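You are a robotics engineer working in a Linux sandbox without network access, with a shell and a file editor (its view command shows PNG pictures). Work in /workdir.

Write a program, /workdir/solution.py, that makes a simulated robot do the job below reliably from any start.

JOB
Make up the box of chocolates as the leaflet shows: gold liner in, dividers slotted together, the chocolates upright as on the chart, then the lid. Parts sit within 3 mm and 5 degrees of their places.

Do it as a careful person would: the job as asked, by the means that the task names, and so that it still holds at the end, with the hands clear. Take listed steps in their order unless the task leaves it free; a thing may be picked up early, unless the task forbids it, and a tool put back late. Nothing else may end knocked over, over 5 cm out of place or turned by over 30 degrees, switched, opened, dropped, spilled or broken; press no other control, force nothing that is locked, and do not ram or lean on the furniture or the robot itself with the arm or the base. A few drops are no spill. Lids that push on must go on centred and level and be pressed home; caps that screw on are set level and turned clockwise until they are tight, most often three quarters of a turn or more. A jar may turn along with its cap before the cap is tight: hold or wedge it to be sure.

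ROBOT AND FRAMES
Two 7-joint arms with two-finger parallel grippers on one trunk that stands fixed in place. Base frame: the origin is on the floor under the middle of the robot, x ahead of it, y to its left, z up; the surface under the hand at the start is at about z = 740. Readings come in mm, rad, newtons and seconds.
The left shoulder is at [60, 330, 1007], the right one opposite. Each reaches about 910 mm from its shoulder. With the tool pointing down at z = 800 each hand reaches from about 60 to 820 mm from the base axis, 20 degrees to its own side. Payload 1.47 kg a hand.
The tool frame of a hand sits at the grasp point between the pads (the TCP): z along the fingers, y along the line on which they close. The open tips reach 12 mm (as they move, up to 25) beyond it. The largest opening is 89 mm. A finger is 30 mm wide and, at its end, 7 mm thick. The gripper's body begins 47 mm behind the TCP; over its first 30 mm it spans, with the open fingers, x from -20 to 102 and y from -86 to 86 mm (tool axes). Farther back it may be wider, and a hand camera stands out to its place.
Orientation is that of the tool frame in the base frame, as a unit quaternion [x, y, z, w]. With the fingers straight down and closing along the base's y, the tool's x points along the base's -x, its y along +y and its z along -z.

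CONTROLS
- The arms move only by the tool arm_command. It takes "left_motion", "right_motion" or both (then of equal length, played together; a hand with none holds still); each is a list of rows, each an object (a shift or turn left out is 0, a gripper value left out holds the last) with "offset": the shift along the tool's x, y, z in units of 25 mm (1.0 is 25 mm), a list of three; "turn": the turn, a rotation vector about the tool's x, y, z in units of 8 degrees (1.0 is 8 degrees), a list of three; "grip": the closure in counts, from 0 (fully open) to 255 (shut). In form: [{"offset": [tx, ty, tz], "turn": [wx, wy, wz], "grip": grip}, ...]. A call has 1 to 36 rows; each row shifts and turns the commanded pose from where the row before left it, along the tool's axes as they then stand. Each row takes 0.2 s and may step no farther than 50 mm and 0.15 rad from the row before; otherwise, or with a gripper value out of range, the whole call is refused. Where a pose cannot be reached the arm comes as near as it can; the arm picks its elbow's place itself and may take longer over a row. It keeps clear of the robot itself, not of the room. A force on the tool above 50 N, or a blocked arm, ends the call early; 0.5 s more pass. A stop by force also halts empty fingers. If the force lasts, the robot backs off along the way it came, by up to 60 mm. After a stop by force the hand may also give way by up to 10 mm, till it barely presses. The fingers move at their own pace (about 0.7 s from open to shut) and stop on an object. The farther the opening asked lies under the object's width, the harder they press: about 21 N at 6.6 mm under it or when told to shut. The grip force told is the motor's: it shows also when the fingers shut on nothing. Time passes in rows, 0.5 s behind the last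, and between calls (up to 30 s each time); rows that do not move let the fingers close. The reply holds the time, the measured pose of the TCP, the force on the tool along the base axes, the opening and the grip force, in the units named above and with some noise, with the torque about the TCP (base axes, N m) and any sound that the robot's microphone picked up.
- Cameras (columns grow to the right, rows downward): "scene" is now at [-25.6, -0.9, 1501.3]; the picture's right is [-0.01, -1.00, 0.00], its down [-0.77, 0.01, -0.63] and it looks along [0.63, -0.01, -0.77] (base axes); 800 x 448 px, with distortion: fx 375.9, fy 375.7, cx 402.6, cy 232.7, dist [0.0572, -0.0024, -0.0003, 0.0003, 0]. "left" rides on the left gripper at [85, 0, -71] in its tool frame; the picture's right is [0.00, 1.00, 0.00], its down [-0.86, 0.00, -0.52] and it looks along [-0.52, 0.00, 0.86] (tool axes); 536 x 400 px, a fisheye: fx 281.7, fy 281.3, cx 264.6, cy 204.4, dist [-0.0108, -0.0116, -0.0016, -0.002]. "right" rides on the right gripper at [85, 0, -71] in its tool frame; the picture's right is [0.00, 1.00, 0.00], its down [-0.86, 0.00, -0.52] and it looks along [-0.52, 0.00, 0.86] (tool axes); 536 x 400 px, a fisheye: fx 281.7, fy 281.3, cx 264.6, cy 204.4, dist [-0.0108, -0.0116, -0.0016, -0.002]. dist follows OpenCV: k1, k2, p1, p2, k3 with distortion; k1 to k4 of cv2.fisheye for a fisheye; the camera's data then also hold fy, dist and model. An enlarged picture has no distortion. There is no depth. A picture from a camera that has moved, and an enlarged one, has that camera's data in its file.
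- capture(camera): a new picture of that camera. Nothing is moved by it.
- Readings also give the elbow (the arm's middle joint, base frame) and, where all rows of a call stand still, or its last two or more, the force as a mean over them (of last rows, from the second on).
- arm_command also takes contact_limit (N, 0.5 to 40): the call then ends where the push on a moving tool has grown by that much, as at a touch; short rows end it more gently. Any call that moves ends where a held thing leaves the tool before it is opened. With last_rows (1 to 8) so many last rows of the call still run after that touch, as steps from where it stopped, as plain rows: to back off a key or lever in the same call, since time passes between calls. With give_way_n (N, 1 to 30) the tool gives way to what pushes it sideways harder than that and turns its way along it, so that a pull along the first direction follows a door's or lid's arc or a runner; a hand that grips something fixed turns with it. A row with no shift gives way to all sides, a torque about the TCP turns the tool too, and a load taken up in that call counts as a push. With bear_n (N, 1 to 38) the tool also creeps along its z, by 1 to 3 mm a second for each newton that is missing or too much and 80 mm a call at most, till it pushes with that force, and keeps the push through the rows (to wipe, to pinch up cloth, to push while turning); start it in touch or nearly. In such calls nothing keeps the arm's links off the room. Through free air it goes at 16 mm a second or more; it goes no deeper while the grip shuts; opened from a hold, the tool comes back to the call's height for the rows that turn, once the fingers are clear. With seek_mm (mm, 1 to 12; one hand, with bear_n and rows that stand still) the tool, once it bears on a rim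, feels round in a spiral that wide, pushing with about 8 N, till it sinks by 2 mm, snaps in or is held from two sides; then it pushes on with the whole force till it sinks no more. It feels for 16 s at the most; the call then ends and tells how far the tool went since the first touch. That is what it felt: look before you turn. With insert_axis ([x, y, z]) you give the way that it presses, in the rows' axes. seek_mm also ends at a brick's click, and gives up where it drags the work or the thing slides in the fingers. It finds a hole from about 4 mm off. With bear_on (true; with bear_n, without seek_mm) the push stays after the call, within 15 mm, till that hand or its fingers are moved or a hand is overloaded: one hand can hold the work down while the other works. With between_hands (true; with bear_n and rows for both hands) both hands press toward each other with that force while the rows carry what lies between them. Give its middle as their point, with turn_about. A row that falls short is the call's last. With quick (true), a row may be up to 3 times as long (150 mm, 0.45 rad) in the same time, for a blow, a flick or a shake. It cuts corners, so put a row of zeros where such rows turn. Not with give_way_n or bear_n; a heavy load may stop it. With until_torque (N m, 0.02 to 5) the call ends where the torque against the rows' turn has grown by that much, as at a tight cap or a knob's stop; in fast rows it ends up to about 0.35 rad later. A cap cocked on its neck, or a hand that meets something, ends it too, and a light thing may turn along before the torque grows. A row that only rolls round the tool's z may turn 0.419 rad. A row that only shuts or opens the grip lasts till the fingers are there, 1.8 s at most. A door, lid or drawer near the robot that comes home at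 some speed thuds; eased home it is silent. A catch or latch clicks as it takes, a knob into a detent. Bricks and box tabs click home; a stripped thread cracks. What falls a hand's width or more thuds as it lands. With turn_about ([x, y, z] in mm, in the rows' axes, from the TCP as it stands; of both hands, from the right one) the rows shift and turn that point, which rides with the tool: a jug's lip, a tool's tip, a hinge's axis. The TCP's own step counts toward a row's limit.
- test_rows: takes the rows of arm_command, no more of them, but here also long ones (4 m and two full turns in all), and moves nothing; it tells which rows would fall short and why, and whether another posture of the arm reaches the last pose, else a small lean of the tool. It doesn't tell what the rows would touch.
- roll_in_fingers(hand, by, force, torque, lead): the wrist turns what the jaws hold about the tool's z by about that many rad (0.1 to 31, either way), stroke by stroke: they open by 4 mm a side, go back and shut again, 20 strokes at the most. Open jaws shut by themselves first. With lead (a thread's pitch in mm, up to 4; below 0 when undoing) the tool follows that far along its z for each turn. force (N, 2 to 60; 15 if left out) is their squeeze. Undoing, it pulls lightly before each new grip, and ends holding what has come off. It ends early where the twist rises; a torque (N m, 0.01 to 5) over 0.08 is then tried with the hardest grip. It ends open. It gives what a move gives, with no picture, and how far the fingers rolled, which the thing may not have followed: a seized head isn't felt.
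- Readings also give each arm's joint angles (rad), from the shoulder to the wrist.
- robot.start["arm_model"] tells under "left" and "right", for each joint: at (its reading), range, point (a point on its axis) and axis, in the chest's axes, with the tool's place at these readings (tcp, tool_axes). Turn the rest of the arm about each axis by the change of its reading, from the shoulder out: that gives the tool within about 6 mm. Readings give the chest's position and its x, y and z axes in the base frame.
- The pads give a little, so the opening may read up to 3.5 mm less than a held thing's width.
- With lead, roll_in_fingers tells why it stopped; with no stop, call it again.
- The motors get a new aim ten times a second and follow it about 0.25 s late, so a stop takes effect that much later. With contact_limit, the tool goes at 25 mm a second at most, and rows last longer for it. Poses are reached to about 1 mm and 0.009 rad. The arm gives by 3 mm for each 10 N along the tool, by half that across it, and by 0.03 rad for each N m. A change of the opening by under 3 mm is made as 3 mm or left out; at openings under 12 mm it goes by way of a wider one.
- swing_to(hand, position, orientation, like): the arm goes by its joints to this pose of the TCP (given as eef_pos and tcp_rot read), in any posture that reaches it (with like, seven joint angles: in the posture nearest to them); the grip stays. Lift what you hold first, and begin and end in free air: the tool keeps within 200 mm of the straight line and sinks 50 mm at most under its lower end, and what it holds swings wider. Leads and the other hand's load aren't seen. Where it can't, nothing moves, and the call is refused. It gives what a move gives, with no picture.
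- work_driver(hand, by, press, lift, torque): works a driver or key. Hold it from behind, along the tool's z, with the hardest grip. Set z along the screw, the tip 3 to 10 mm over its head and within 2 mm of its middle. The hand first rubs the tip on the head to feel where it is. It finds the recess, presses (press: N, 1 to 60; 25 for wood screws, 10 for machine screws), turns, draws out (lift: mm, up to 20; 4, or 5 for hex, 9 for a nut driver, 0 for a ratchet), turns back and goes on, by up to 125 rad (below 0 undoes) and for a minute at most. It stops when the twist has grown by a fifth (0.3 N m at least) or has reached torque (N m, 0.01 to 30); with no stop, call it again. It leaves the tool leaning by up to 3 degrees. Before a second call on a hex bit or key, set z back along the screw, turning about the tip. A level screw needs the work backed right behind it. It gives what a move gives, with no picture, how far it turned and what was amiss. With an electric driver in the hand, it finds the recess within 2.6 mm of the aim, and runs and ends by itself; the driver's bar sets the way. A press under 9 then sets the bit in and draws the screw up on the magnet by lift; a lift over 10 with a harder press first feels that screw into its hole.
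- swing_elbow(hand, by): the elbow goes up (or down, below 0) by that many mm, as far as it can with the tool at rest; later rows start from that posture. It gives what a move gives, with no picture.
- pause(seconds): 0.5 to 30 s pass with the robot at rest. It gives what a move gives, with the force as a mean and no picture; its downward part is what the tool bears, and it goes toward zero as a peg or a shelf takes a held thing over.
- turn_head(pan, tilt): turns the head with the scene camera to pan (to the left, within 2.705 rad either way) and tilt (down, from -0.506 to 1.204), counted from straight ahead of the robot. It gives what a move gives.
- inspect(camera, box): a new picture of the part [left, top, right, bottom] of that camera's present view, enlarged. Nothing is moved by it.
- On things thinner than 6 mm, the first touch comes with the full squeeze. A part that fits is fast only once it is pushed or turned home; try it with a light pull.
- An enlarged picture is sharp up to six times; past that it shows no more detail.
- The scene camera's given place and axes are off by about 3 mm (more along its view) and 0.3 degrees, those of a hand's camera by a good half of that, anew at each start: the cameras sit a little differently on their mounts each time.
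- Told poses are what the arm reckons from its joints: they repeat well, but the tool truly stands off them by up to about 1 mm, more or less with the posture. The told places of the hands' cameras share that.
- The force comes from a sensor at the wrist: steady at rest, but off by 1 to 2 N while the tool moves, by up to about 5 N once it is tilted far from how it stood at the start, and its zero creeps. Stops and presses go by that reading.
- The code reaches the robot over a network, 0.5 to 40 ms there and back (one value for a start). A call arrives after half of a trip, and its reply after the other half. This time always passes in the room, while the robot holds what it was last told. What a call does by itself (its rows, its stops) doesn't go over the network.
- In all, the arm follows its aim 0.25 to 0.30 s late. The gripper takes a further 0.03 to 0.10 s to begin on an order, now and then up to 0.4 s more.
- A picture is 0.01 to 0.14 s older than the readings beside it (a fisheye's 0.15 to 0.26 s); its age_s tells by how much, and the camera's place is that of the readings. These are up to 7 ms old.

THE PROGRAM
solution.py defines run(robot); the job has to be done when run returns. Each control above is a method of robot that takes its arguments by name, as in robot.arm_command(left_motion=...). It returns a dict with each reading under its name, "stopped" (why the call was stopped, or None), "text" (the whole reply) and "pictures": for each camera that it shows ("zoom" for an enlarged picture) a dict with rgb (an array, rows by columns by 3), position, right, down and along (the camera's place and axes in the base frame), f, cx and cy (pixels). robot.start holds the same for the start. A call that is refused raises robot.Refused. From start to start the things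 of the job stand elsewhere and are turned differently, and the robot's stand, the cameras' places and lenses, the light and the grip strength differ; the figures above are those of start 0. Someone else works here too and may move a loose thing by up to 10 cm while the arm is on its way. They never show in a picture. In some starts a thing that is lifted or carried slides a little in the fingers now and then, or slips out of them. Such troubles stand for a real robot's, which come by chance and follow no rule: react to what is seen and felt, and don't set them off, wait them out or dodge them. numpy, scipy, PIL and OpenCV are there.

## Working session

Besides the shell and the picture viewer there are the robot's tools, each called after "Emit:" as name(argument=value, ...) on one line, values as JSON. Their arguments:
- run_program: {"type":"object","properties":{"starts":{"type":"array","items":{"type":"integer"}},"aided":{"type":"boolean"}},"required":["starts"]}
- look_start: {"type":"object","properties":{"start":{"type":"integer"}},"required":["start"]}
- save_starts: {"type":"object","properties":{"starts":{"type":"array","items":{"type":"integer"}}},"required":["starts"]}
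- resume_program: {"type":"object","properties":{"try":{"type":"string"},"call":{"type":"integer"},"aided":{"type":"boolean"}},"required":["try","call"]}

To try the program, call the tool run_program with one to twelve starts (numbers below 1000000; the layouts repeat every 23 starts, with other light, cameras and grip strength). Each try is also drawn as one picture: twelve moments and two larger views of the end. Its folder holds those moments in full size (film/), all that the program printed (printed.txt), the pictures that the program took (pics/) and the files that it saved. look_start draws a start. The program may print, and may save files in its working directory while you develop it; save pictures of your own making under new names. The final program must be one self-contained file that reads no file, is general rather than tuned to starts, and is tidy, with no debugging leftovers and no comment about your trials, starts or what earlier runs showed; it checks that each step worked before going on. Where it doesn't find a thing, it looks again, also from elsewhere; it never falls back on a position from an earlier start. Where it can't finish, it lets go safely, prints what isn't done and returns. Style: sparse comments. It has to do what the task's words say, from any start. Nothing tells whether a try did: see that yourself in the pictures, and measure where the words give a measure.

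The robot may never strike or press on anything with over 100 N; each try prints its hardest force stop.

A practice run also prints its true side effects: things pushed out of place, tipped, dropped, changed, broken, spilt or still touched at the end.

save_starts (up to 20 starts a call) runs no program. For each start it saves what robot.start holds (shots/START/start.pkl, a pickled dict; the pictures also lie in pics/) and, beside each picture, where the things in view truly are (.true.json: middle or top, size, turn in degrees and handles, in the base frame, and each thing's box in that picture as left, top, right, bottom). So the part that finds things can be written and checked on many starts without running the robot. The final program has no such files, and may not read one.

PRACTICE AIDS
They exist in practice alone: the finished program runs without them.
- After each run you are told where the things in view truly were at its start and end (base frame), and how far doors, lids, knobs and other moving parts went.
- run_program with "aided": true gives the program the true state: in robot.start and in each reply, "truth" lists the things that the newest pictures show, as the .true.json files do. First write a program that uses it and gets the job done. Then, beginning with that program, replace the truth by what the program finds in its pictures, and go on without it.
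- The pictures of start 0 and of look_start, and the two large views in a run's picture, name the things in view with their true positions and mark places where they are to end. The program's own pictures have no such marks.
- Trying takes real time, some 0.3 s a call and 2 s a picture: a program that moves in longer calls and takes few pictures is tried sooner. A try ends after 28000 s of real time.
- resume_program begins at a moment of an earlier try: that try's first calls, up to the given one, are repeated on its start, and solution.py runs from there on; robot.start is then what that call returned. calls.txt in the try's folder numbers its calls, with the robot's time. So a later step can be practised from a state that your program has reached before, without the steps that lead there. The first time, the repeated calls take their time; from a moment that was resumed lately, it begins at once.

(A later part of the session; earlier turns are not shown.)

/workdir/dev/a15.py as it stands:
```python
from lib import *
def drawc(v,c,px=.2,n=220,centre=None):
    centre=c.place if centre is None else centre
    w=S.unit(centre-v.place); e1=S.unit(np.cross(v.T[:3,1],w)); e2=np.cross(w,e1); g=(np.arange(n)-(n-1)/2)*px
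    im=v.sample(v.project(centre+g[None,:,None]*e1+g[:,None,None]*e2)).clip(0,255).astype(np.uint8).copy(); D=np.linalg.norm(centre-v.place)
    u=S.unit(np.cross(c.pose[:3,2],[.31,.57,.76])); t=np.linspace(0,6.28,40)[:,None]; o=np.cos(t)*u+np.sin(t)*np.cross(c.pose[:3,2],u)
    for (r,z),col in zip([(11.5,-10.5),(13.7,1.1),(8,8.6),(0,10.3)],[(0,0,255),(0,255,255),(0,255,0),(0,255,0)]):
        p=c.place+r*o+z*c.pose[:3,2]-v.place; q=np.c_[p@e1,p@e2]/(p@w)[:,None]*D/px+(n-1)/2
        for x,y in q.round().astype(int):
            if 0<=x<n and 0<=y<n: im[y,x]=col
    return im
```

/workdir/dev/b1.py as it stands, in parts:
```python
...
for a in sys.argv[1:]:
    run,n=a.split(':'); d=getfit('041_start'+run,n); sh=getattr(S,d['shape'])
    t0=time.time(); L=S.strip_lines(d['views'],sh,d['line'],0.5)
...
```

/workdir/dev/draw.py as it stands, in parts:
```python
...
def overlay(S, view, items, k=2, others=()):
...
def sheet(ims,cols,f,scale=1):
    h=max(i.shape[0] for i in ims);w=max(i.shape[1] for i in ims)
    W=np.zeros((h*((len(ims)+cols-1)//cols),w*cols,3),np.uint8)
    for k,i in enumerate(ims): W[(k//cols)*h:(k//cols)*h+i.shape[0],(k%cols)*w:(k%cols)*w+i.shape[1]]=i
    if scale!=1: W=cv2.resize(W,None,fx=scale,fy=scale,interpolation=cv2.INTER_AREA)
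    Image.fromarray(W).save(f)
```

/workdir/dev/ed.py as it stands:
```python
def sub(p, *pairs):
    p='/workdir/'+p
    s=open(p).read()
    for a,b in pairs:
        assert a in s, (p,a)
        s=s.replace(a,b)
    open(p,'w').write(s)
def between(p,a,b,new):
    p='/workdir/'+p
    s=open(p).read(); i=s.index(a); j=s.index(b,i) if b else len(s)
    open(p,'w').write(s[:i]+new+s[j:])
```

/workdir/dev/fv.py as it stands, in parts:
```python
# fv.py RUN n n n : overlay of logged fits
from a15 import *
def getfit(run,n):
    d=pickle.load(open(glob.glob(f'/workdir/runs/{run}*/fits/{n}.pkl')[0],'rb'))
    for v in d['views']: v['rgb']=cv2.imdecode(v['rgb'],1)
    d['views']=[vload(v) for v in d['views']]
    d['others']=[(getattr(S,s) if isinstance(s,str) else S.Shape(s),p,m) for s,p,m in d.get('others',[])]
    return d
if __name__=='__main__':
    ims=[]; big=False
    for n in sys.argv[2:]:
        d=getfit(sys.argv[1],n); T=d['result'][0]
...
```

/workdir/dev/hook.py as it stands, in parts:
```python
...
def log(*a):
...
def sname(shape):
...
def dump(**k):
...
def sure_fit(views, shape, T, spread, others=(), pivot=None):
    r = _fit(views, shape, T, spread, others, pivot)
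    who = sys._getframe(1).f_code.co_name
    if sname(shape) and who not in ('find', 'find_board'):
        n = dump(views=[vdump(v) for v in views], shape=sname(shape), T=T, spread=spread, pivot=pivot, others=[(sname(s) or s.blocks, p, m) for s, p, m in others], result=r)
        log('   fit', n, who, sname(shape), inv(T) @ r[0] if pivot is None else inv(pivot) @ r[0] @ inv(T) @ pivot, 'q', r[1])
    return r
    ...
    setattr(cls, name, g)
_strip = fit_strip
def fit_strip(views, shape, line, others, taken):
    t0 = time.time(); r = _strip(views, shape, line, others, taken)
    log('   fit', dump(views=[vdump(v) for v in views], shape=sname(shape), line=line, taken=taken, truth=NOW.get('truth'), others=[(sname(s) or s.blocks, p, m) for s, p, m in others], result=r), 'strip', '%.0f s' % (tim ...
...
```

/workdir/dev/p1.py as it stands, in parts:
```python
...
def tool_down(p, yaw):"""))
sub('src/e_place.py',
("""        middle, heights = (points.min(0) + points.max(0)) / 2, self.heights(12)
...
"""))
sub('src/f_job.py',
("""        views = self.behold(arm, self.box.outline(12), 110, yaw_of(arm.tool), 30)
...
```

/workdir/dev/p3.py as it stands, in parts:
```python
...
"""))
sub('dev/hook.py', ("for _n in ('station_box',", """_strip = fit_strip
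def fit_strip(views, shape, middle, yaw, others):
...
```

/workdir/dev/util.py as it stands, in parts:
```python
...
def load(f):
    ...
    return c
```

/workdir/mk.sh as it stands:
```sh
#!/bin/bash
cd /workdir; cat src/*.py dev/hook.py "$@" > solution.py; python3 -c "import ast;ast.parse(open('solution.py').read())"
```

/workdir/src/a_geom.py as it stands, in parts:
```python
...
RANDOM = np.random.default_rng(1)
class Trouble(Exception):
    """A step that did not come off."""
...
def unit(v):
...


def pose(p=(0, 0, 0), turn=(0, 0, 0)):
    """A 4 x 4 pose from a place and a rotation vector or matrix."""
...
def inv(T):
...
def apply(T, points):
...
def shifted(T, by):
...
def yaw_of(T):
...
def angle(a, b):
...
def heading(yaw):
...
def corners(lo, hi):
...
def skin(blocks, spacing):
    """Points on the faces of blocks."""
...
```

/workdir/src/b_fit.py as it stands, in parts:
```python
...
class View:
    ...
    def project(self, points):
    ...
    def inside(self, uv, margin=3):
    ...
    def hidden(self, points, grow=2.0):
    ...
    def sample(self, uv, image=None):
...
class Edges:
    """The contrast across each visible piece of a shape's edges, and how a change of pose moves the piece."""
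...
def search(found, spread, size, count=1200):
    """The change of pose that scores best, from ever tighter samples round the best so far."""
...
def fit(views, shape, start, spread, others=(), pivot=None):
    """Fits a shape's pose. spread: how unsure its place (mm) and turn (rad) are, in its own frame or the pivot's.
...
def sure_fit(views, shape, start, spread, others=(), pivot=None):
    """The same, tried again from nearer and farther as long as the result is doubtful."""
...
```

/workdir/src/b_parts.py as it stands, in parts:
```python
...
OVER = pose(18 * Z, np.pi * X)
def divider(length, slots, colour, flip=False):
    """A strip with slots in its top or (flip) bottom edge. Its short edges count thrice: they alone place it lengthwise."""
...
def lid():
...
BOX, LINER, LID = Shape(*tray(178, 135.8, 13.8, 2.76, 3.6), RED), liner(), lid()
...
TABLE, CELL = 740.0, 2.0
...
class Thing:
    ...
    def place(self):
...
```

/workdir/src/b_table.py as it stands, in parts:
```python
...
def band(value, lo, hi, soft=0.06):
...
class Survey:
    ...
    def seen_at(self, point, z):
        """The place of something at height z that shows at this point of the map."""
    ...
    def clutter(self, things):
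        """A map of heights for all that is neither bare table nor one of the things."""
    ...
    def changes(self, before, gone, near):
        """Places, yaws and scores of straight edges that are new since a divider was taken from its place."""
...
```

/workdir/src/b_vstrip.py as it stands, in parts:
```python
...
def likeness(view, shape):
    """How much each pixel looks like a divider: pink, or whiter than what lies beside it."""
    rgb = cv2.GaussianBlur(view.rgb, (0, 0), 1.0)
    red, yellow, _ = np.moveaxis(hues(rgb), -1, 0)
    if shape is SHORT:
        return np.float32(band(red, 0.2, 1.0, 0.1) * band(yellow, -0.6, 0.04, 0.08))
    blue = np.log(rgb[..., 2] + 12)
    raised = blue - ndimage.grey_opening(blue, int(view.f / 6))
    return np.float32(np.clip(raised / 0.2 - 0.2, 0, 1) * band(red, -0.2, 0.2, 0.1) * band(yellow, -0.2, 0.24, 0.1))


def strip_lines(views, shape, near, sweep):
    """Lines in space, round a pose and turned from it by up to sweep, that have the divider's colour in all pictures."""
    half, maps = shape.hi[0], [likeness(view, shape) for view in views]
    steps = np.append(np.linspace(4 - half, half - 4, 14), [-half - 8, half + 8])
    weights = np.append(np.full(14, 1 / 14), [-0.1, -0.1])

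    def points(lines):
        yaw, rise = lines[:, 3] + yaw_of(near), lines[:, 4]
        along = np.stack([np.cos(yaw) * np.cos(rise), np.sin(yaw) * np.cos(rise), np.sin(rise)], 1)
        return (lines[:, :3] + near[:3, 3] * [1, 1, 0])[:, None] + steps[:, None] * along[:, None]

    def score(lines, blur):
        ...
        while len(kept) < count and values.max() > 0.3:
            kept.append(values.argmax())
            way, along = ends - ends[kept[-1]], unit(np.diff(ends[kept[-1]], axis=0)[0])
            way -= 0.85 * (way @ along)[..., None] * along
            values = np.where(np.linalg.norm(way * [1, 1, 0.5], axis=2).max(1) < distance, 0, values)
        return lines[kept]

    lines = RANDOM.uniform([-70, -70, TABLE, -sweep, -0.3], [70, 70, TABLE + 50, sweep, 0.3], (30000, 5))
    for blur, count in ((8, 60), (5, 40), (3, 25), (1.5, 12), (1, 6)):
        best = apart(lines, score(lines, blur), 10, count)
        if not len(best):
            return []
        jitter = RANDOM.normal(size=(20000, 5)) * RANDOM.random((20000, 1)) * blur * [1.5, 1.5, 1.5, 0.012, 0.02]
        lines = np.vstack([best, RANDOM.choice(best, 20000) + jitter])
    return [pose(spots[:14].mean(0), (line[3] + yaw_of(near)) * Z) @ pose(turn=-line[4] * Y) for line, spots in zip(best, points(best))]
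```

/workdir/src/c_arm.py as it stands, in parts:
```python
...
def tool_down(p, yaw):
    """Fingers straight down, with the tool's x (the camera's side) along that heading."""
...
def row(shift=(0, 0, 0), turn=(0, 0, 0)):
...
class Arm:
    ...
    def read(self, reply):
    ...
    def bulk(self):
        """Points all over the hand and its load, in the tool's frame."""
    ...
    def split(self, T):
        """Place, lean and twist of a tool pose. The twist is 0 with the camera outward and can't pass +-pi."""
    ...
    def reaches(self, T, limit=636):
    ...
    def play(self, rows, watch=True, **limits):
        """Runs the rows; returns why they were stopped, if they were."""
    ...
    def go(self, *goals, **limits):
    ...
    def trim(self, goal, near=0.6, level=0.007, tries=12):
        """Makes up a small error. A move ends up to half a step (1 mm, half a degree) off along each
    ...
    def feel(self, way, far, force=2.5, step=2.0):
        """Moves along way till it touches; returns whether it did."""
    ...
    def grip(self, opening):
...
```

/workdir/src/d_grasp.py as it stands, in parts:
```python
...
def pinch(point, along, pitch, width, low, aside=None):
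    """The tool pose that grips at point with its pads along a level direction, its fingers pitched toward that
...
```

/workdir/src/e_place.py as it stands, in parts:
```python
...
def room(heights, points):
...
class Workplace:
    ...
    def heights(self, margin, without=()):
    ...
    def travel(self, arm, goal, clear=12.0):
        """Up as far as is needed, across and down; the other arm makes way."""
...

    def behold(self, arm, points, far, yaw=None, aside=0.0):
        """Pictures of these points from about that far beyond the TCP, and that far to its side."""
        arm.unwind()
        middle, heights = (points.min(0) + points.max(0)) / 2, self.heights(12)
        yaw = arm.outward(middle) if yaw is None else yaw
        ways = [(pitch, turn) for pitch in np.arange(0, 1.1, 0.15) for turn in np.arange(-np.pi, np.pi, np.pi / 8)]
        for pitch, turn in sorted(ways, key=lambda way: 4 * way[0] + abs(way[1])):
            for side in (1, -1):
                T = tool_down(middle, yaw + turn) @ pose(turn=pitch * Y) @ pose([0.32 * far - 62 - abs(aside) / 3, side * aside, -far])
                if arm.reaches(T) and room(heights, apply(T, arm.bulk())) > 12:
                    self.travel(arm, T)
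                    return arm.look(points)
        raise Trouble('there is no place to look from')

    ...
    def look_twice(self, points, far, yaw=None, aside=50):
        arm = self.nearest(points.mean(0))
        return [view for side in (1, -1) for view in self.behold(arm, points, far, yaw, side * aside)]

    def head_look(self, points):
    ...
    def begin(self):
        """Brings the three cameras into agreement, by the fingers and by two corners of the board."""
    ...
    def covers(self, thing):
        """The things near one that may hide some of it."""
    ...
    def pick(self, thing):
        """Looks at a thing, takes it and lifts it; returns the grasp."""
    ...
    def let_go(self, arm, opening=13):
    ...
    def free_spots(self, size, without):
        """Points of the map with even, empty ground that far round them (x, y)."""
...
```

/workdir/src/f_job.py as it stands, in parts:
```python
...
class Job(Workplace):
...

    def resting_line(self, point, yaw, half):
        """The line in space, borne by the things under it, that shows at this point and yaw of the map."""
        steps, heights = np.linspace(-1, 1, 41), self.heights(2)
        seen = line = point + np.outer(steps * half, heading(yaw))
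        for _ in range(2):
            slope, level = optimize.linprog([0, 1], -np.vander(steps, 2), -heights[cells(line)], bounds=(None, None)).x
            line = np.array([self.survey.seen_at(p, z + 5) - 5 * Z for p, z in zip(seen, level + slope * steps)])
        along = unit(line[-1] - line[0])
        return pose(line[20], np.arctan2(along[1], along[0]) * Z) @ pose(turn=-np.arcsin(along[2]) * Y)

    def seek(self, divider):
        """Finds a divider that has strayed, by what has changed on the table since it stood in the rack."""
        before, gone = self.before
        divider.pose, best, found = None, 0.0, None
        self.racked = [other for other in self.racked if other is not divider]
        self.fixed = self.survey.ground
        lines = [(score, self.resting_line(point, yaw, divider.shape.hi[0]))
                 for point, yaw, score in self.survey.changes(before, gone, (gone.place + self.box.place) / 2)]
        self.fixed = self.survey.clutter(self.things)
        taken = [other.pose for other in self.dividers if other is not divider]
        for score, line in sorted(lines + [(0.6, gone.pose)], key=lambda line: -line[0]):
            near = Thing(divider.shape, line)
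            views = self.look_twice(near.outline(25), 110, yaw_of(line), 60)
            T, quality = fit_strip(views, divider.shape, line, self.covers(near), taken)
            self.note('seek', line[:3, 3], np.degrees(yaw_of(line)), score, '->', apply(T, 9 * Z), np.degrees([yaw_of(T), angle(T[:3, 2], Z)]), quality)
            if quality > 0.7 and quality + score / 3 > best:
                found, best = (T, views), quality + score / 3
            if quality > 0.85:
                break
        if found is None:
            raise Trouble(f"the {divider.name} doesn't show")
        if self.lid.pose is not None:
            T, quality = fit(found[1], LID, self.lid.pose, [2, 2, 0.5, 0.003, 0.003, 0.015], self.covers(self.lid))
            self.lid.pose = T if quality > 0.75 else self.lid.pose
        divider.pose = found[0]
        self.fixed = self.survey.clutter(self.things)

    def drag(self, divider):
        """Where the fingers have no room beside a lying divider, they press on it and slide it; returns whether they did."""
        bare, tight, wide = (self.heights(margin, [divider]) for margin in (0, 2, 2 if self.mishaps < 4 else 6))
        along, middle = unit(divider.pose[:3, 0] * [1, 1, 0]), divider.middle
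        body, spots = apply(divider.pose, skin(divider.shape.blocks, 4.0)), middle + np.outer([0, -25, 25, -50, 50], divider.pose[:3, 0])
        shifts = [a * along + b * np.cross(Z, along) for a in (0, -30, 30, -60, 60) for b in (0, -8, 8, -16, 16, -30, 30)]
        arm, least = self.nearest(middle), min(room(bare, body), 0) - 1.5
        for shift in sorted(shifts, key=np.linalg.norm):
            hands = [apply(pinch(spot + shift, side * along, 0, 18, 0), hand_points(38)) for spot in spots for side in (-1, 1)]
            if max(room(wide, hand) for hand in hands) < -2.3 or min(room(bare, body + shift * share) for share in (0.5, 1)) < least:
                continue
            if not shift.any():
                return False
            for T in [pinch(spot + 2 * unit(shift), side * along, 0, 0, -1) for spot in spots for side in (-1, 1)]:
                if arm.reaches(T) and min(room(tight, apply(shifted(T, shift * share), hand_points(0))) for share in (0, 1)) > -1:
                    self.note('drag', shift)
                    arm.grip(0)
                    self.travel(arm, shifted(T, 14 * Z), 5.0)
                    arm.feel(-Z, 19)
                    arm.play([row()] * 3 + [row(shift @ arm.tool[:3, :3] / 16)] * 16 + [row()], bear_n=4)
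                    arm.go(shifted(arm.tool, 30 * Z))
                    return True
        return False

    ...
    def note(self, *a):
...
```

View /workdir/dev/m1.png

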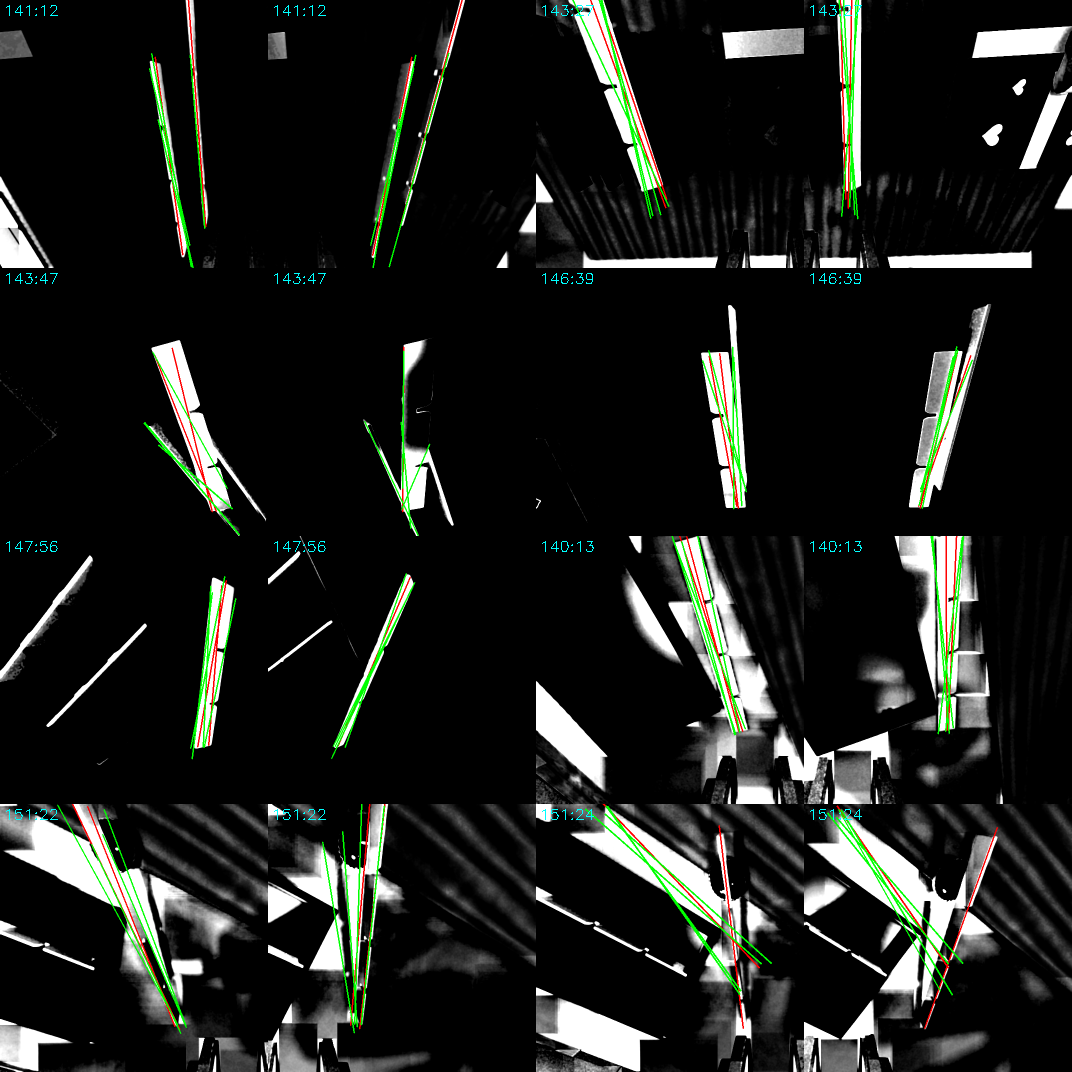

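```bash
cd /workdir/dev && cat > e.py <<'E'
from ed import *
sub('src/b_vstrip.py',
('band(red, 0.2, 1.0, 0.1) * band(yellow, -0.6, 0.04, 0.08))','band(red - yellow, 0.24, 1.4, 0.1) * band(red, 0.1, 1.05, 0.1) * band(yellow, -0.6, 0.08, 0.08))'),
('def strip_lines(views, shape, near, sweep):','def strip_lines(views, maps, half, near, sweep):'),
('    half, maps = shape.hi[0], [likeness(view, shape) for view in views]\n',''),
('(1.5, 12), (1, 6))','(1.5, 12), (1, 3))'))
open('/workdir/src/b_vstrip.py','a').write('''

def slot_contrast(views, shape, T):
    """How much the slots differ from the card on both sides of them."""
    contrast, count = 0.0, 1e-6
    for view in views:
        points = apply(T, shape.slots + 5 * X * [[[-1]], [[0]], [[1]]])
        left, slot, right = np.log(view.sample(view.project(points)) + 12)
        seen = view.inside(view.project(points[1])) & ~view.hidden(points[1])
        contrast += seen @ np.minimum(*[np.linalg.norm(slot - side, axis=1) for side in (left, right)])
        count += seen.sum()
    return contrast / count


def fit_strip(views, shape, lines, others):
    """Fits a divider that stands, leans or lies along one of the lines, and tells its long edges apart by the slots."""
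    def judged(T, quality):
        seen, whole = (sum(Edges(view, shape, T, T, hiding, 1.5).count for view in views) for hiding in (others, ()))
        return T, quality * min(seen / (0.5 * whole + 1), 1)

    fits = []
    for line in lines[:1] + lines:
        for roll, drop in ((0, 8), (0, 0), (np.pi / 2, 0), (0.8, 2), (-0.8, 2)):
            T = line @ pose(RANDOM.normal(size=3) * [2, 1, 1] - drop * Z, roll * X)
            T = fit(views, shape, T @ pose(-9 * Z), [5, 4, 4, 0.3, 0.05, 0.05], others, T)[0]
            fits.append(judged(*fit(views, shape, T, [3, 1, 1, 0.1, 0.01, 0.01], others, T @ pose(9 * Z))))
        if max(quality for _, quality in fits) > 0.9:
            break
    T = max(fits, key=lambda result: result[1])[0]
    T = max((T, T @ OVER), key=lambda T: slot_contrast(views, shape, T))
    return judged(*sure_fit(views, shape, T, [2, 0.5, 0.5, 0.05, 0.005, 0.005], others, T @ pose(9 * Z)))


def find_strip(views, shape, near, sweep, others, taken):
    """The pose of a divider that is none of those at the poses taken, and how sure it is."""
    def rub_out(T):
        for view, image in zip(views, maps):
            outline = view.project(apply(T, corners(shape.lo - 1, shape.hi + 1)))
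            patch = cv2.fillConvexPoly(np.zeros(image.shape, np.uint8), cv2.convexHull(np.int32(np.rint(outline))), 1) > 0
            image[patch] = np.minimum(image[patch], 0.3)

    def is_at(T, place):
        change = inv(place) @ T
        return (abs(apply(change, 9 * Z) - 9 * Z) < [40, 9, 4]).all() and abs(change[1, 1]) > 0.94

    maps, best = [likeness(view, shape) for view in views], (None, 0.0)
    for T in taken:
        rub_out(T)
    for _ in range(3):
        lines = strip_lines(views, maps, shape.hi[0], near, sweep)
        if not lines or best[1] > 0.85:
            break
        T, quality = fit_strip(views, shape, lines, others)
        if quality > best[1] and not any(is_at(T, place) for place in taken):
            best = (T, quality)
        rub_out(T)
    return best
''')
E
python3 e.py; cat > b2.py <<'E'
from fv import *
from multiprocessing import Pool
cv2.setNumThreads(1)
def one(c):
    run,n,t,first,seen,e,q,_=c
    d=getfit(run,n); sh=getattr(S,d['shape']); t0=time.time()
    tr=d['truth']; tr=tr if isinstance(tr,list) else tr['things']; tr=[np.array(x['centre']) for x in tr if 'divider' in x['name']]
    T,Q=S.find_strip(d['views'],sh,d['line'],0.5,d['others'],[p for p in d['taken'] if p is not None])
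    if T is None: return (run[-3:],n,d['shape'],seen,e,q,999,999,0,0,None,time.time()-t0)
    m=S.apply(T,9*S.Z)
    return (run[-3:],n,d['shape'],seen,e,q,np.linalg.norm(m-t),min(np.linalg.norm(m-x) for x in tr),Q,S.slot_contrast(d['views'],sh,T),T,time.time()-t0)
if __name__=='__main__':
    C=pickle.load(open('strips.pkl','rb')); C=[c for k,c in enumerate(C) if c[3] or (c[4]>=2 and k%6==0)]
    if len(sys.argv)>1: C=[c for c in C if c[0][-3:]+':'+c[1] in sys.argv[1:]]
    R=Pool(2).map(one,C,1); pickle.dump(R,open('b2.pkl','wb'))
    print(len(R),'time',np.mean([r[-1] for r in R]))
    good=[r for r in R if r[6]<4]; print('good',len(good),'old good',sum(r[4]<4 for r in R),'q',np.percentile([r[8] for r in good],[0,10,50]),'slots',np.percentile([r[9] for r in good],[0,10,50]))
    for r in R:
        if r[6]>=4 and (r[8]>0.68 or r[3]>=2) or r[6]<4 and r[8]<.8: print(*r[:4],'old %.0f %.2f  new %.0f (any %.0f) q %.2f slot %.2f'%r[4:10], r[10] is not None and S.apply(r[10],9*S.Z).round())
E
time OMP_NUM_THREADS=1 OPENBLAS_NUM_THREADS=1 timeout 3000 python3 b2.py > b2.txt 2>&1; cat b2.txt
```

```text
91 time 8.5862220958039
good 65 old good 43 q [0.73 0.83 0.94] slots [0.24 0.58 1.08]
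140 12 LONG 0 old 273 0.72  new 320 (any 124) q 0.75 slot 0.11 [ 832. -287.  788.]
141 13 LONG 2 old 42 1.00  new 42 (any 27) q 0.74 slot 1.02 [ 644. -338.  770.]
143 12 LONG 2 old 89 0.69  new 75 (any 75) q 0.69 slot 1.89 [ 763. -210.  761.]
143 13 LONG 0 old 175 0.70  new 191 (any 191) q 0.83 slot 0.14 [810. -26. 776.]
143 14 LONG 2 old 110 0.59  new 35 (any 35) q 0.65 slot 0.11 [ 729. -184.  764.]
143 24 LONG 2 old 1 0.77  new 1 (any 1) q 0.79 slot 2.36 [ 646. -162.  766.]
143 26 LONG 2 old 1 0.74  new 1 (any 1) q 0.73 slot 2.24 [ 646. -162.  767.]
143 27 LONG 2 old 68 0.47  new 151 (any 134) q 0.88 slot 0.01 [ 648. -305.  809.]
143 52 SHORT 2 old 42 0.61  new 29 (any 20) q 0.65 slot 0.12 [ 606. -171.  778.]
143 64 SHORT 2 old 80 0.34  new 42 (any 27) q 0.73 slot 0.11 [ 592. -184.  785.]
143 76 SHORT 2 old 58 0.44  new 42 (any 12) q 0.67 slot 1.53 [ 584. -185.  773.]
143 90 SHORT 2 old 71 0.55  new 26 (any 19) q 0.67 slot 0.11 [ 588. -169.  774.]
146 41 SHORT 0 old 104 0.70  new 171 (any 171) q 0.69 slot 0.02 [ 806. -237.  791.]
146 42 SHORT 0 old 76 0.70  new 15 (any 15) q 0.82 slot 0.97 [ 641. -205.  776.]
147 57 SHORT 0 old 269 0.71  new 327 (any 327) q 0.74 slot 0.02 [ 776. -299.  780.]
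147 58 SHORT 0 old 292 0.60  new 336 (any 336) q 0.80 slot 0.05 [ 785. -303.  761.]
149 29 LONG 2 old 62 0.71  new 48 (any 42) q 0.81 slot 1.37 [ 698. -195.  789.]
149 38 LONG 2 old 57 0.62  new 127 (any 126) q 0.72 slot 0.06 [ 787. -137.  783.]
149 52 LONG 2 old 43 0.66  new 38 (any 38) q 0.71 slot 0.40 [ 712. -195.  757.]
151 39 LONG 2 old 29 0.54  new 13 (any 13) q 0.77 slot 0.40 [ 479. -110.  739.]
151 51 LONG 2 old 21 0.62  new 8 (any 8) q 0.76 slot 0.71 [ 480. -111.  744.]
151 63 LONG 2 old 23 0.59  new 13 (any 13) q 0.86 slot 0.36 [ 479. -110.  740.]
real	6m38.030s
user	12m40.548s
sys	0m8.245s
```

```bash
cd /workdir/dev && cat > b3.py <<'E'
from fv import *
R={r[0]+':'+r[1]:r for r in pickle.load(open('b2.pkl','rb'))}; ims=[]
for a in sys.argv[1:]:
    run,n=a.split(':'); d=getfit('041_start'+run,n)
    for v in d['views']:
        im=overlay(S,v,[(getattr(S,d['shape']),R[a][10])],1,d['others']); im=cv2.resize(im,None,fx=.6,fy=.6,interpolation=cv2.INTER_AREA); cv2.putText(im,a,(3,15),0,.5,(0,0,255),1); ims.append(im)
sheet(ims,4,'/workdir/dev/m1.png')
E
python3 b3.py 143:52 143:64 149:29 149:52 151:39 151:63
```

```text
(no output)
```

View /workdir/dev/m1.png

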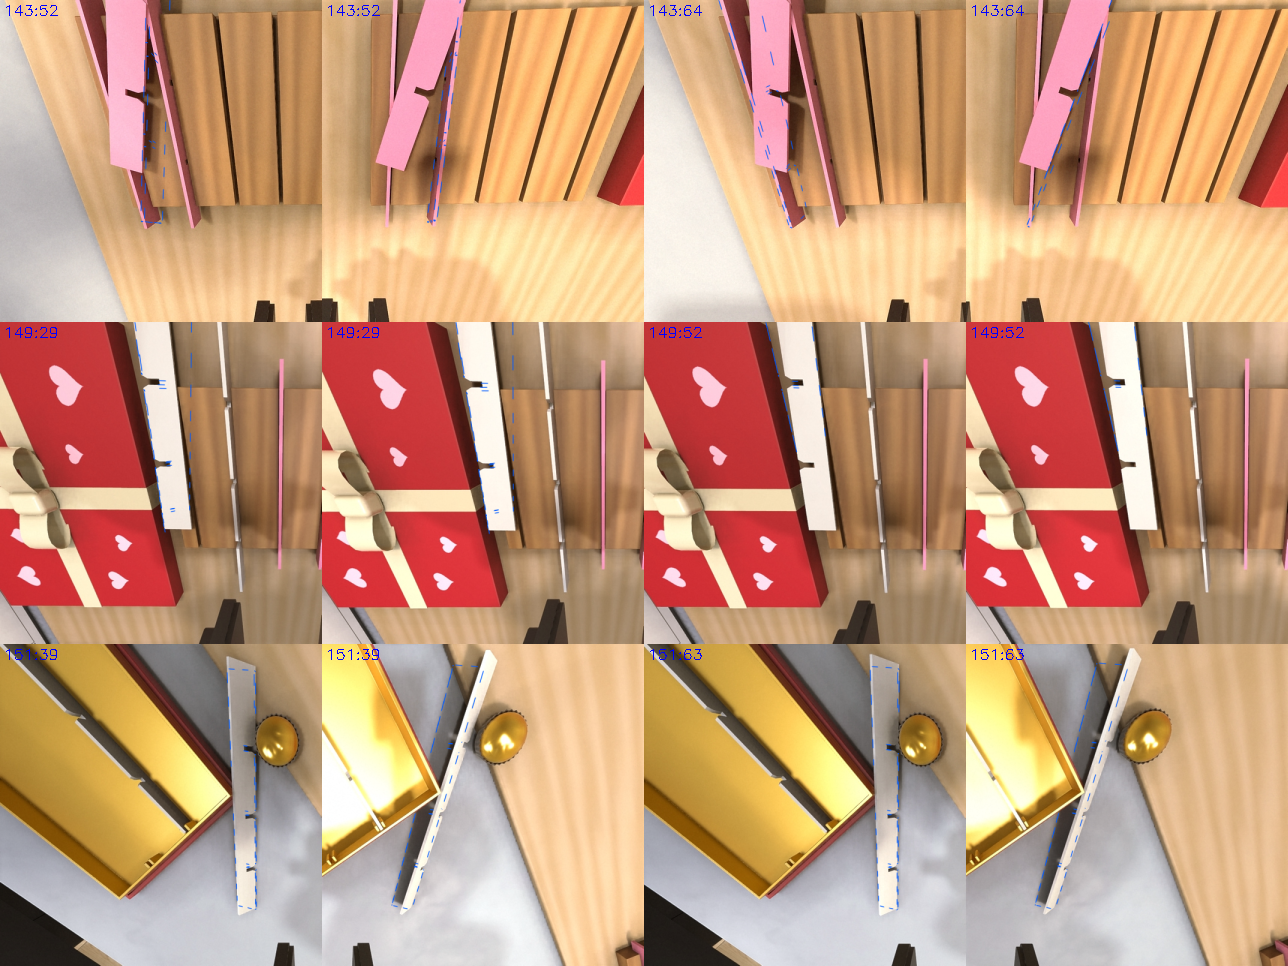

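```bash
cd /workdir/dev && cat > e.py <<'E'
from ed import *
sub('src/b_vstrip.py',
('''    return judged(*sure_fit(views, shape, T, [2, 0.5, 0.5, 0.05, 0.005, 0.005], others, T @ pose(9 * Z)))
''','''    T, quality = judged(*sure_fit(views, shape, T, [2, 0.5, 0.5, 0.05, 0.005, 0.005], others, T @ pose(9 * Z)))
    return T, quality * min(0.6 + slot_contrast(views, shape, T), 1)
'''),
('''    """The pose of a divider that is none of those at the poses taken, and how sure it is."""''',
 '''    """The pose of a divider that is none of those at the poses taken, and how sure it is; None if nothing is like one."""'''))
sub('src/e_place.py',
('''    def behold(self, arm, points, far, yaw=None, aside=0.0):
        """Pictures of these points from about that far beyond the TCP, and that far to its side."""''',
'''    def behold(self, arm, points, far, yaw=None, aside=0.0, earlier=()):
        """Pictures of these points from about that far beyond the TCP, that far to its side and well apart from earlier ones."""'''),
('''                if arm.reaches(T) and room(heights, apply(T, arm.bulk())) > 12:
                    self.travel(arm, T)
''','''                apart = all(abs((view.place - apply(T, arm.mount[:3, 3])) @ heading(yaw + np.pi / 2)) > aside for view in earlier)
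                if apart and arm.reaches(T) and room(heights, apply(T, arm.bulk())) > 12:
                    self.travel(arm, T)
'''),
('0.32 * far - 62 - abs(aside) / 3','0.32 * far - 62 - aside / 3'),
('''        return [view for side in (1, -1) for view in self.behold(arm, points, far, yaw, side * aside)]
''','''        views = self.behold(arm, points, far, yaw, aside)
        return views + self.behold(arm, points, far, yaw, aside, views)
'''))
between('src/f_job.py','    def resting_line(','    def drag(','''    def seek(self, divider):
        """Finds a divider that has strayed: where the table has changed since it stood in the rack, else on its way to the box."""
        before, gone = self.before
        divider.pose, shape, found = None, divider.shape, (None, 0.75)
        self.racked = [other for other in self.racked if other is not divider]
        self.fixed = self.survey.clutter(self.things)
        places = [(score, pose(self.survey.seen_at(point, TABLE + 18), yaw * Z), 0.5)
                  for point, yaw, score in self.survey.changes(before, gone, (gone.place + self.box.place) / 2)]
        places += [(0.55, gone.pose, 0.5)]
        places += [(0, shifted(gone.pose, share * (self.box.place - gone.place)), np.pi / 2) for share in (0.25, 0.6, 1)]
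        taken = [other.pose for other in self.dividers if other is not divider]
        for _, T, sweep in sorted(places, key=lambda place: -place[0]):
            for far, spare in ((160, 60), (110, 25)):
                near = Thing(shape, T)
                views = self.look_twice(near.outline(spare), far, yaw_of(T), 60)
                T, quality = find_strip(views, shape, near.pose, sweep, self.covers(near), taken)
                self.note('seek', near.place, np.degrees(yaw_of(near.pose)), '->', *(() if T is None else (apply(T, 9 * Z), np.degrees([yaw_of(T), angle(T[:3, 2], Z)]))), quality)
                if quality < 0.6 or room(self.heights(4), apply(T, skin(shape.blocks, 4.0))) > 5:
                    break
            else:
                found = max(found, (T, quality, views), key=lambda result: result[1])
            if found[1] > 0.82:
                break
        if found[0] is None:
            raise Trouble(f"the {divider.name} doesn't show")
        if self.lid.pose is not None:
            T, quality = fit(found[2], LID, self.lid.pose, [2, 2, 0.5, 0.003, 0.003, 0.015], self.covers(self.lid))
            self.lid.pose = T if quality > 0.75 else self.lid.pose
        divider.pose = found[0]
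        self.fixed = self.survey.clutter(self.things)

''')
sub('dev/hook.py',('''_strip = fit_strip
def fit_strip(views, shape, line, others, taken):
    t0 = time.time(); r = _strip(views, shape, line, others, taken)''','''_strip = find_strip
def find_strip(views, shape, line, sweep, others, taken):
    t0 = time.time(); r = _strip(views, shape, line, sweep, others, taken)'''),
("if sname(shape) and who not in ('find', 'find_board'):","if sname(shape) and who not in ('find', 'find_board', 'fit_strip'):"))
E
python3 e.py; sed -n '/DROP/,$p' ../runs/041_start149/log.txt | grep -v 'fit #[0-9]* \(see_base\|confirm\|strip\)\|trim\|elbow\|lowered\|look_round\|fit_divider\|  seek' | sed 's/stopped in row \([0-9]*\) ([a-z]* hand): the force on the tool changed by as much as was asked; the commanded[^[]*/touch \1 /; s/, None//; s/\.0\([],]\)/\1/g; s/  */ /g' | cut -c1-140 | head -78
```

```text
 175 DROP at row 2 of 14
 177 TROUBLE the long divider slipped in the fingers
 202 TRUE [([708, -180, 761])]
 218 fit #15 locate LONG [-2.43 -3.34 -0.12] [-0.2 -0.07 0.26] q 0.52
 218 TROUBLE the long divider is not where it was
 265 TRUE [([708, -180, 761])]
 265 drag [ -0.44 -60. 0. ]
 288 stop right touch 10 [ 707.9 -181.6 786.5] F [-0.2 -0.1 0.6] w 0.0
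 294 TROUBLE there was no room to take the long divider
 376 TRUE [([707, -233, 761])]
 393 fit #22 locate LONG [ 0.2 -0.86 0.01] [-0.04 0.04 0.01] q 0.67
 398 fit #23 locate LONG [-1.21 1.17 0.05] [0.06 0.02 0.14] q 0.59
 398 TROUBLE the long divider is not where it was
 484 TRUE [([707, -233, 761])]
 502 fit #28 locate LONG [8.05 1.73 0.02] [ 0.09 -0.01 -0.52] q 0.61
 502 TROUBLE the long divider is not where it was
 584 TRUE [([707, -233, 761])]
 601 fit #33 locate LONG [ 0.15 -0.58 -0.03] [ 0.03 -0. 0.25] q 0.69
 606 fit #34 locate LONG [-2.46 1.23 -0.04] [ 0.56 -0.11 0.38] q 0.63
 606 TROUBLE the long divider is not where it was
 654 TRUE [([707, -233, 761])]
 671 fit #37 locate LONG [0. 0. 0.] [-0. -0. -0.] q 0.0
 671 TROUBLE the long divider is not where it was
 749 TRUE [([707, -233, 761])]
 771 fit #42 locate LONG [ 1.42 -0.72 0.08] [-0.32 0.02 -0.5 ] q 0.57
 771 TROUBLE the long divider is not where it was
 852 TRUE [([707, -233, 761])]
 852 TROUBLE the long divider doesn't show
 949 TRUE [([707, -233, 761])]
 970 fit #51 locate LONG [ 1.21 -0.5 0.04] [-0.45 0.01 -0.27] q 0.56
 970 TROUBLE the long divider is not where it was
 1053 TRUE [([707, -233, 761])]
 1053 drag [ -2.52 -59.95 0. ]
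 1077 stop right touch 9 [ 709.9 -195.1 786.5] F [ 0.1 -0.3 0.4] w 0.0
 1083 TROUBLE there was no room to take the long divider
 1128 TRUE [([704, -276, 756])]
 1146 fit #58 locate LONG [ 0.12 -0.11 0.05] [ 0.81 -0.01 -0.12] q 0.87
 1151 fit #59 locate LONG [-0.05 -0.04 0.22] [0.16 0.01 0.2 ] q 1.0
 1158 stop right touch 16 [ 703.8 -328.2 774.6] F [-0.4 -0.3 0.7] w 30.0
 1163 picked right w 17.9 N 27.8 split [ 0.1 -0. 0. 1.55] stretch 568 turn 0.0
 1163 hand_over
 1163 fit #60 see_load LONG [-0.42 -0.02 0.15] [-0.14 -0.08 0.03] q 1.0
 1176 fit #61 hand_over LONG [ 1.01 -1.28 -0.42] [-0.5 0.04 0.04] q 0.97
 1176 hand over [ 1.01 -1.28 -0.42] [-0.5 0.04 0.04] 0.97 [ 0.7 -0.38 0. 2.13] [-0.69 0.38 0. -0. ]
 1203 fit #62 see_load LONG [ 0.13 -0.05 -0. ] [ 0.06 0.12 -0.02] q 0.97
 1214 stop left touch 19 [453.8 -6.1 779.9] F [ 0.5 0.3 -0.2] w 2.0
 1219 confirm [0.07 0.77 1.53] 1.0
 1231 fit #66 locate LONG [ 0.43 -0.6 0.4 ] [-0.01 -0.08 -0.3 ] q 1.0
 1235 fit #67 locate LONG [0.75 0.21 0.31] [-0.15 -0.16 -0.09] q 1.0
 1244 picked right w 2.0 N 24.4 split [-0. 0. 0. 1.32] stretch 553 turn None
 1244 DROP at row 2 of 14
 1246 TROUBLE the long divider slipped in the fingers
 1273 TRUE [([678, -181, 761])]
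 1292 fit #69 locate LONG [0. 0.13 0.24] [-1.12 0.02 -0.12] q 0.88
 1297 fit #70 locate LONG [0.01 0.04 0.11] [0.69 0.01 0.06] q 0.98
 1303 stop right touch 16 [ 677.7 -231.2 785.3] F [-0.1 -0.3 0.9] w 30.0
 1308 picked right w 17.9 N 27.9 split [ 0. -0. 0. 1.4] stretch 550 turn 0.0
 1308 hand_over
 1308 fit #71 see_load LONG [-0.23 -0.02 0.27] [ 0.97 0.32 -0.03] q 1.0
 1312 stop right stopped in row 11 (right hand): the held thing left the tool; the commanded pose is now the measured one [664.1 -74. 809.9]
 1312 TROUBLE the long divider slipped in the fingers
 1344 TRUE [([654, -36, 749])]
 1364 fit #73 locate LONG [ 0.22 -0.19 -0.05] [-0.34 0.05 0.04] q 0.82
 1368 fit #74 locate LONG [0.21 0.28 0.08] [-0.35 0.03 -0.1 ] q 0.98
 1375 stop right touch 16 [617.8 0. 772.9] F [-0.4 -0.5 0.7] w 30.0
 1378 stop right stopped in row 6 (right hand): the held thing left the tool; the commanded pose is now the measured one [618.8 -0.1 774.5] 
 1379 TROUBLE the long divider is not in the fingers
 1462 TRUE [([660, -29, 749])]
 1484 fit #79 locate LONG [ 0.64 1.05 -0.13] [ 0.23 -0. 0.05] q 0.78
 1488 fit #80 locate LONG [-0.06 -0.61 -0.43] [-2.9 0.11 -0.12] q 0.97
 1495 stop left touch 16 [622.7 6.3 772.2] F [0.6 0.2 0.1] w 30.0
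 1499 TROUBLE the long divider is not in the fingers
 1526 TRUE [([662, -27, 749])]
 1545 fit #82 locate LONG [ 0.28 -0.37 0.14] [-0.26 -0.03 0.02] q 0.79
 1550 fit #83 locate LONG [0.23 0.49 0.26] [ 1.13 -0.06 0.17] q 1.0
 1558 stop right touch 16 [626.4 9.2 773.3] F [-0.6 -0.8 0.8] w 30.0
 1562 picked right w 17.9 N 28.0 split [-0. -0. 0. -1.32] stretch 584 turn 0.0
 1562 hand_over
```

```bash
cd /workdir/dev && cat > p1.py <<'E'
import glob,re,sys
for f in sorted(sum([glob.glob(f'/workdir/runs/{p}*/log.txt') for p in sys.argv[1:]],[])):
    L=open(f).read().split('\n'); tr=None; sk=None
    for i,l in enumerate(L):
        if '  TRUE' in l: tr=re.sub(r'\.0|, None|[\[\]()]','',l.split('TRUE')[1])
        m=re.search(r'stop \w+ stopped.*?(\[[^\]]*\]) F (\[.*\]) w ([\d.]+)',l)
        if m and 'changed by' in l and 16<float(m[3])<31 and tr:
            nx=next(x for x in L[i+1:] if 'picked' in x or 'TROUBLE' in x)
            ho=next((x for x in L[i+1:] if 'confirm [' in x or 'TROUBLE' in x),'')
            print(f.split('/')[-2][:3],f.split('/')[-2][-3:],l[:5],tr[:16],re.sub(' +',' ',m[1]),m[3],'|',re.sub(' +',' ',nx[7:]).replace('TROUBLE the ','')[:52],'|' , '' if 'TROUBLE' in nx else re.sub(' +',' ',ho[7:]).replace('TROUBLE the ','')[:45])
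E
python3 p1.py 041 039 037 036 035
```

```text
041 141   559  427, -101, 741, [ 431.5 -168.5 764.7] 30.8 |  long divider is not in the fingers | 
041 141   632  425, -102, 741, [423.4 -51. 764.9] 30.0 |  long divider is not in the fingers | 
041 141   693  440, -101, 741, [ 443.6 -134.6 765.2] 30.0 |  long divider is not in the fingers | 
041 141   808  436, -101, 741, [ 439.7 -135.1 764.7] 30.0 |  long divider is not in the fingers | 
041 141   930  435, -101, 741, [ 440.1 -151.2 764.8] 30.0 |  long divider is not in the fingers | 
041 141   986  434, -101, 741, [428.8 -33.9 764.8] 30.0 |  long divider is not in the fingers | 
041 141  1043  440, -101, 741, [ 441.1 -134.1 764.8] 30.0 |  long divider is not in the fingers | 
041 141  1108  438, -101, 741, [437.6 -32.7 765. ] 30.0 |  long divider is not in the fingers | 
041 142   755  596, -325, 761 [ 595.6 -274.3 784.2] 30.0 |  picked right w 17.5 N 28.1 split [-0. -0. 0. 1.47]  |  confirm [0.36 0.31 0.04] 1.0
041 142   934  565, -330, 761 [ 565.1 -278.8 784.2] 30.0 |  picked right w 18.2 N 27.7 split [ 0. -0. 0. 1.47]  |  confirm [0.21 0.68 2.32] 1.0
041 143   685  603, -147, 772 [ 587.9 -195.5 795.9] 30.0 |  short divider is not in the fingers | 
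041 144   705  448, -26, 765 [397.7 -30. 788.7] 30.0 |  short divider is not in the fingers | 
041 144   831  419, -8, 775 [426.8 -45.9 798.9] 30.0 |  short divider is not in the fingers | 
041 144   912  432, -4, 775 [422.4 -53.9 799.1] 30.0 |  short divider is not in the fingers | 
041 144   966  439, -4, 775 [443.2 20.9 798.8] 30.0 |  short divider is not in the fingers | 
041 145   408  476, -94, 745 [518.6 -68.6 773.3] 30.0 |  picked right w 2.0 N 24.2 split [ 0.03 -0.06 0. 0.0 |  short divider was askew in the fingers
041 145   480  559, 6, 749 [560.5 -45.5 773.4] 30.0 |  short divider is not in the fingers | 
041 145   558  564, 6, 749 [562.8 43.7 773. ] 30.0 |  short divider is not in the fingers | 
041 145   619  569, 6, 749 [570.7 -45.9 772.8] 30.0 |  short divider is not in the fingers | 
041 146   650  640, -206, 761 [ 635. -161.2 773.4] 28.0 |  right arm was stopped: stopped in row 3 (right hand | 
041 146   819  521, -100, 745, [ 767.2 -281.8 794.2] 28.8 |  short divider is not in the fingers | 
041 148   499  571, -127, 755 [ 550.7 -141.3 773.4] 26.1 |  picked right w 18.2 N 28.3 split [ 0. -0. 0. 0.22]  |  short divider doesn't show in the fingersTraceback (most recent call last):
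  File "/workdir/dev/p1.py", line 8, in <module>
    nx=next(x for x in L[i+1:] if 'picked' in x or 'TROUBLE' in x)
StopIteration
```

```bash
cd /workdir/dev && cat > e22.py <<'E'

def work(self):
    self.begin()
    k = int(os.getcwd().split('start')[-1].split('_')[0])
    d = self.dividers[0 if k % 2 else 4]
    arm = self.pick(d).arm
    spots, far = self.free_spots((50, 110), d)
    ok = spots[:, 2] > 745 if k % 4 > 1 and (spots[:, 2] > 745).any() else spots[:, 2] < 745
    spot = spots[ok][np.argmin(np.linalg.norm(spots[ok] - [480, -250, 740], axis=1))]
    T = tool_down([0, 0, 0], -np.pi / 2 if arm.reaches(tool_down(spot + 50 * Z, -np.pi / 2)) else np.pi / 2) @ pose(turn=0.6 * X)
    T = shifted(T, spot - apply(T @ arm.hold, 9 * Z)); T = shifted(T, (6 - room(self.heights(4), apply(T, arm.bulk()))) * Z)
    self.travel(arm, T); self.let_go(arm, 40)
    near = Thing(d.shape, pose(spot, np.pi / 2 * Z)); d.pose = None
    def find():
        global views
        views = self.look_twice(near.outline(40), 110, yaw_of(near.pose), 60)
        T, q = find_strip(views, d.shape, near.pose, 0.5, [], [])
        d.pose = near.pose = T; log('at', d.middle, np.degrees([yaw_of(T), d.tilt]), q)
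    V = ['now', 'up.5', 'bear2', 'bear9', 'ask16', 'pitch', 'nobear', 'narrow', 'slow', 'up1']
    for v in V + V:
        find()
        if abs(d.pose[2, 2]) > .3: log('not flat'); break
        along = unit(d.pose[:3, 0] * [1, 1, 0])
        G = min((pinch(d.middle + 45 * along, s * along, 0.25 * (v == 'pitch'), 18, 1) for s in (1, -1)), key=lambda T: abs(arm.split(T)[6]))
        arm.grip(23 if v == 'narrow' else 30)
        self.travel(arm, shifted(G, 12 * Z), 0.0); arm.trim(shifted(G, 12 * Z), 0.7)
        arm.feel(-Z, 18, 2.5); z0 = arm.tool[2, 3] - G[2, 3]
        shut = {'grip': 255}
        if v in ('now', 'pitch', 'narrow'): arm.play([row()] * 4 + [shut, row()], bear_n=4)
        if v == 'bear2': arm.play([row()] * 4 + [shut, row()], bear_n=2)
        if v == 'bear9': arm.play([row()] * 6 + [shut, row()], bear_n=9)
        if v == 'ask16': arm.play([row()] * 4 + [{'grip': 212}, row()], bear_n=4)
        if v == 'nobear': arm.grip(0)
        if v == 'up.5': arm.play([row(-0.6 * Z), row(), shut, row()])
        if v == 'up1': arm.play([row(-1.2 * Z), row(), shut, row()])
        if v == 'slow':
            arm.play([row()] * 4, bear_n=3)
            for w in (26, 22, 19, 15.5): arm.grip(w)
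        z1, w, F = arm.tool[2, 3] - G[2, 3], arm.opening, arm.force
        arm.play([row(-5 * Z)] * 2 + [row()] * 2); w2 = arm.opening
        log('RESULT %-7s z %.1f %.1f w %.1f %.1f N %.0f' % (v, z0, z1, w, w2, arm.squeeze), F, 'roll', 1000 * arm.tool[2, 1])
        if w2 > 15: arm.feel(-Z, 10, 2.5)
        arm.grip(30); arm.go(shifted(arm.tool, 40 * Z))
Job.work = work
E
cd .. && ./mk.sh dev/e22.py && echo ok
```

```text
ok
```

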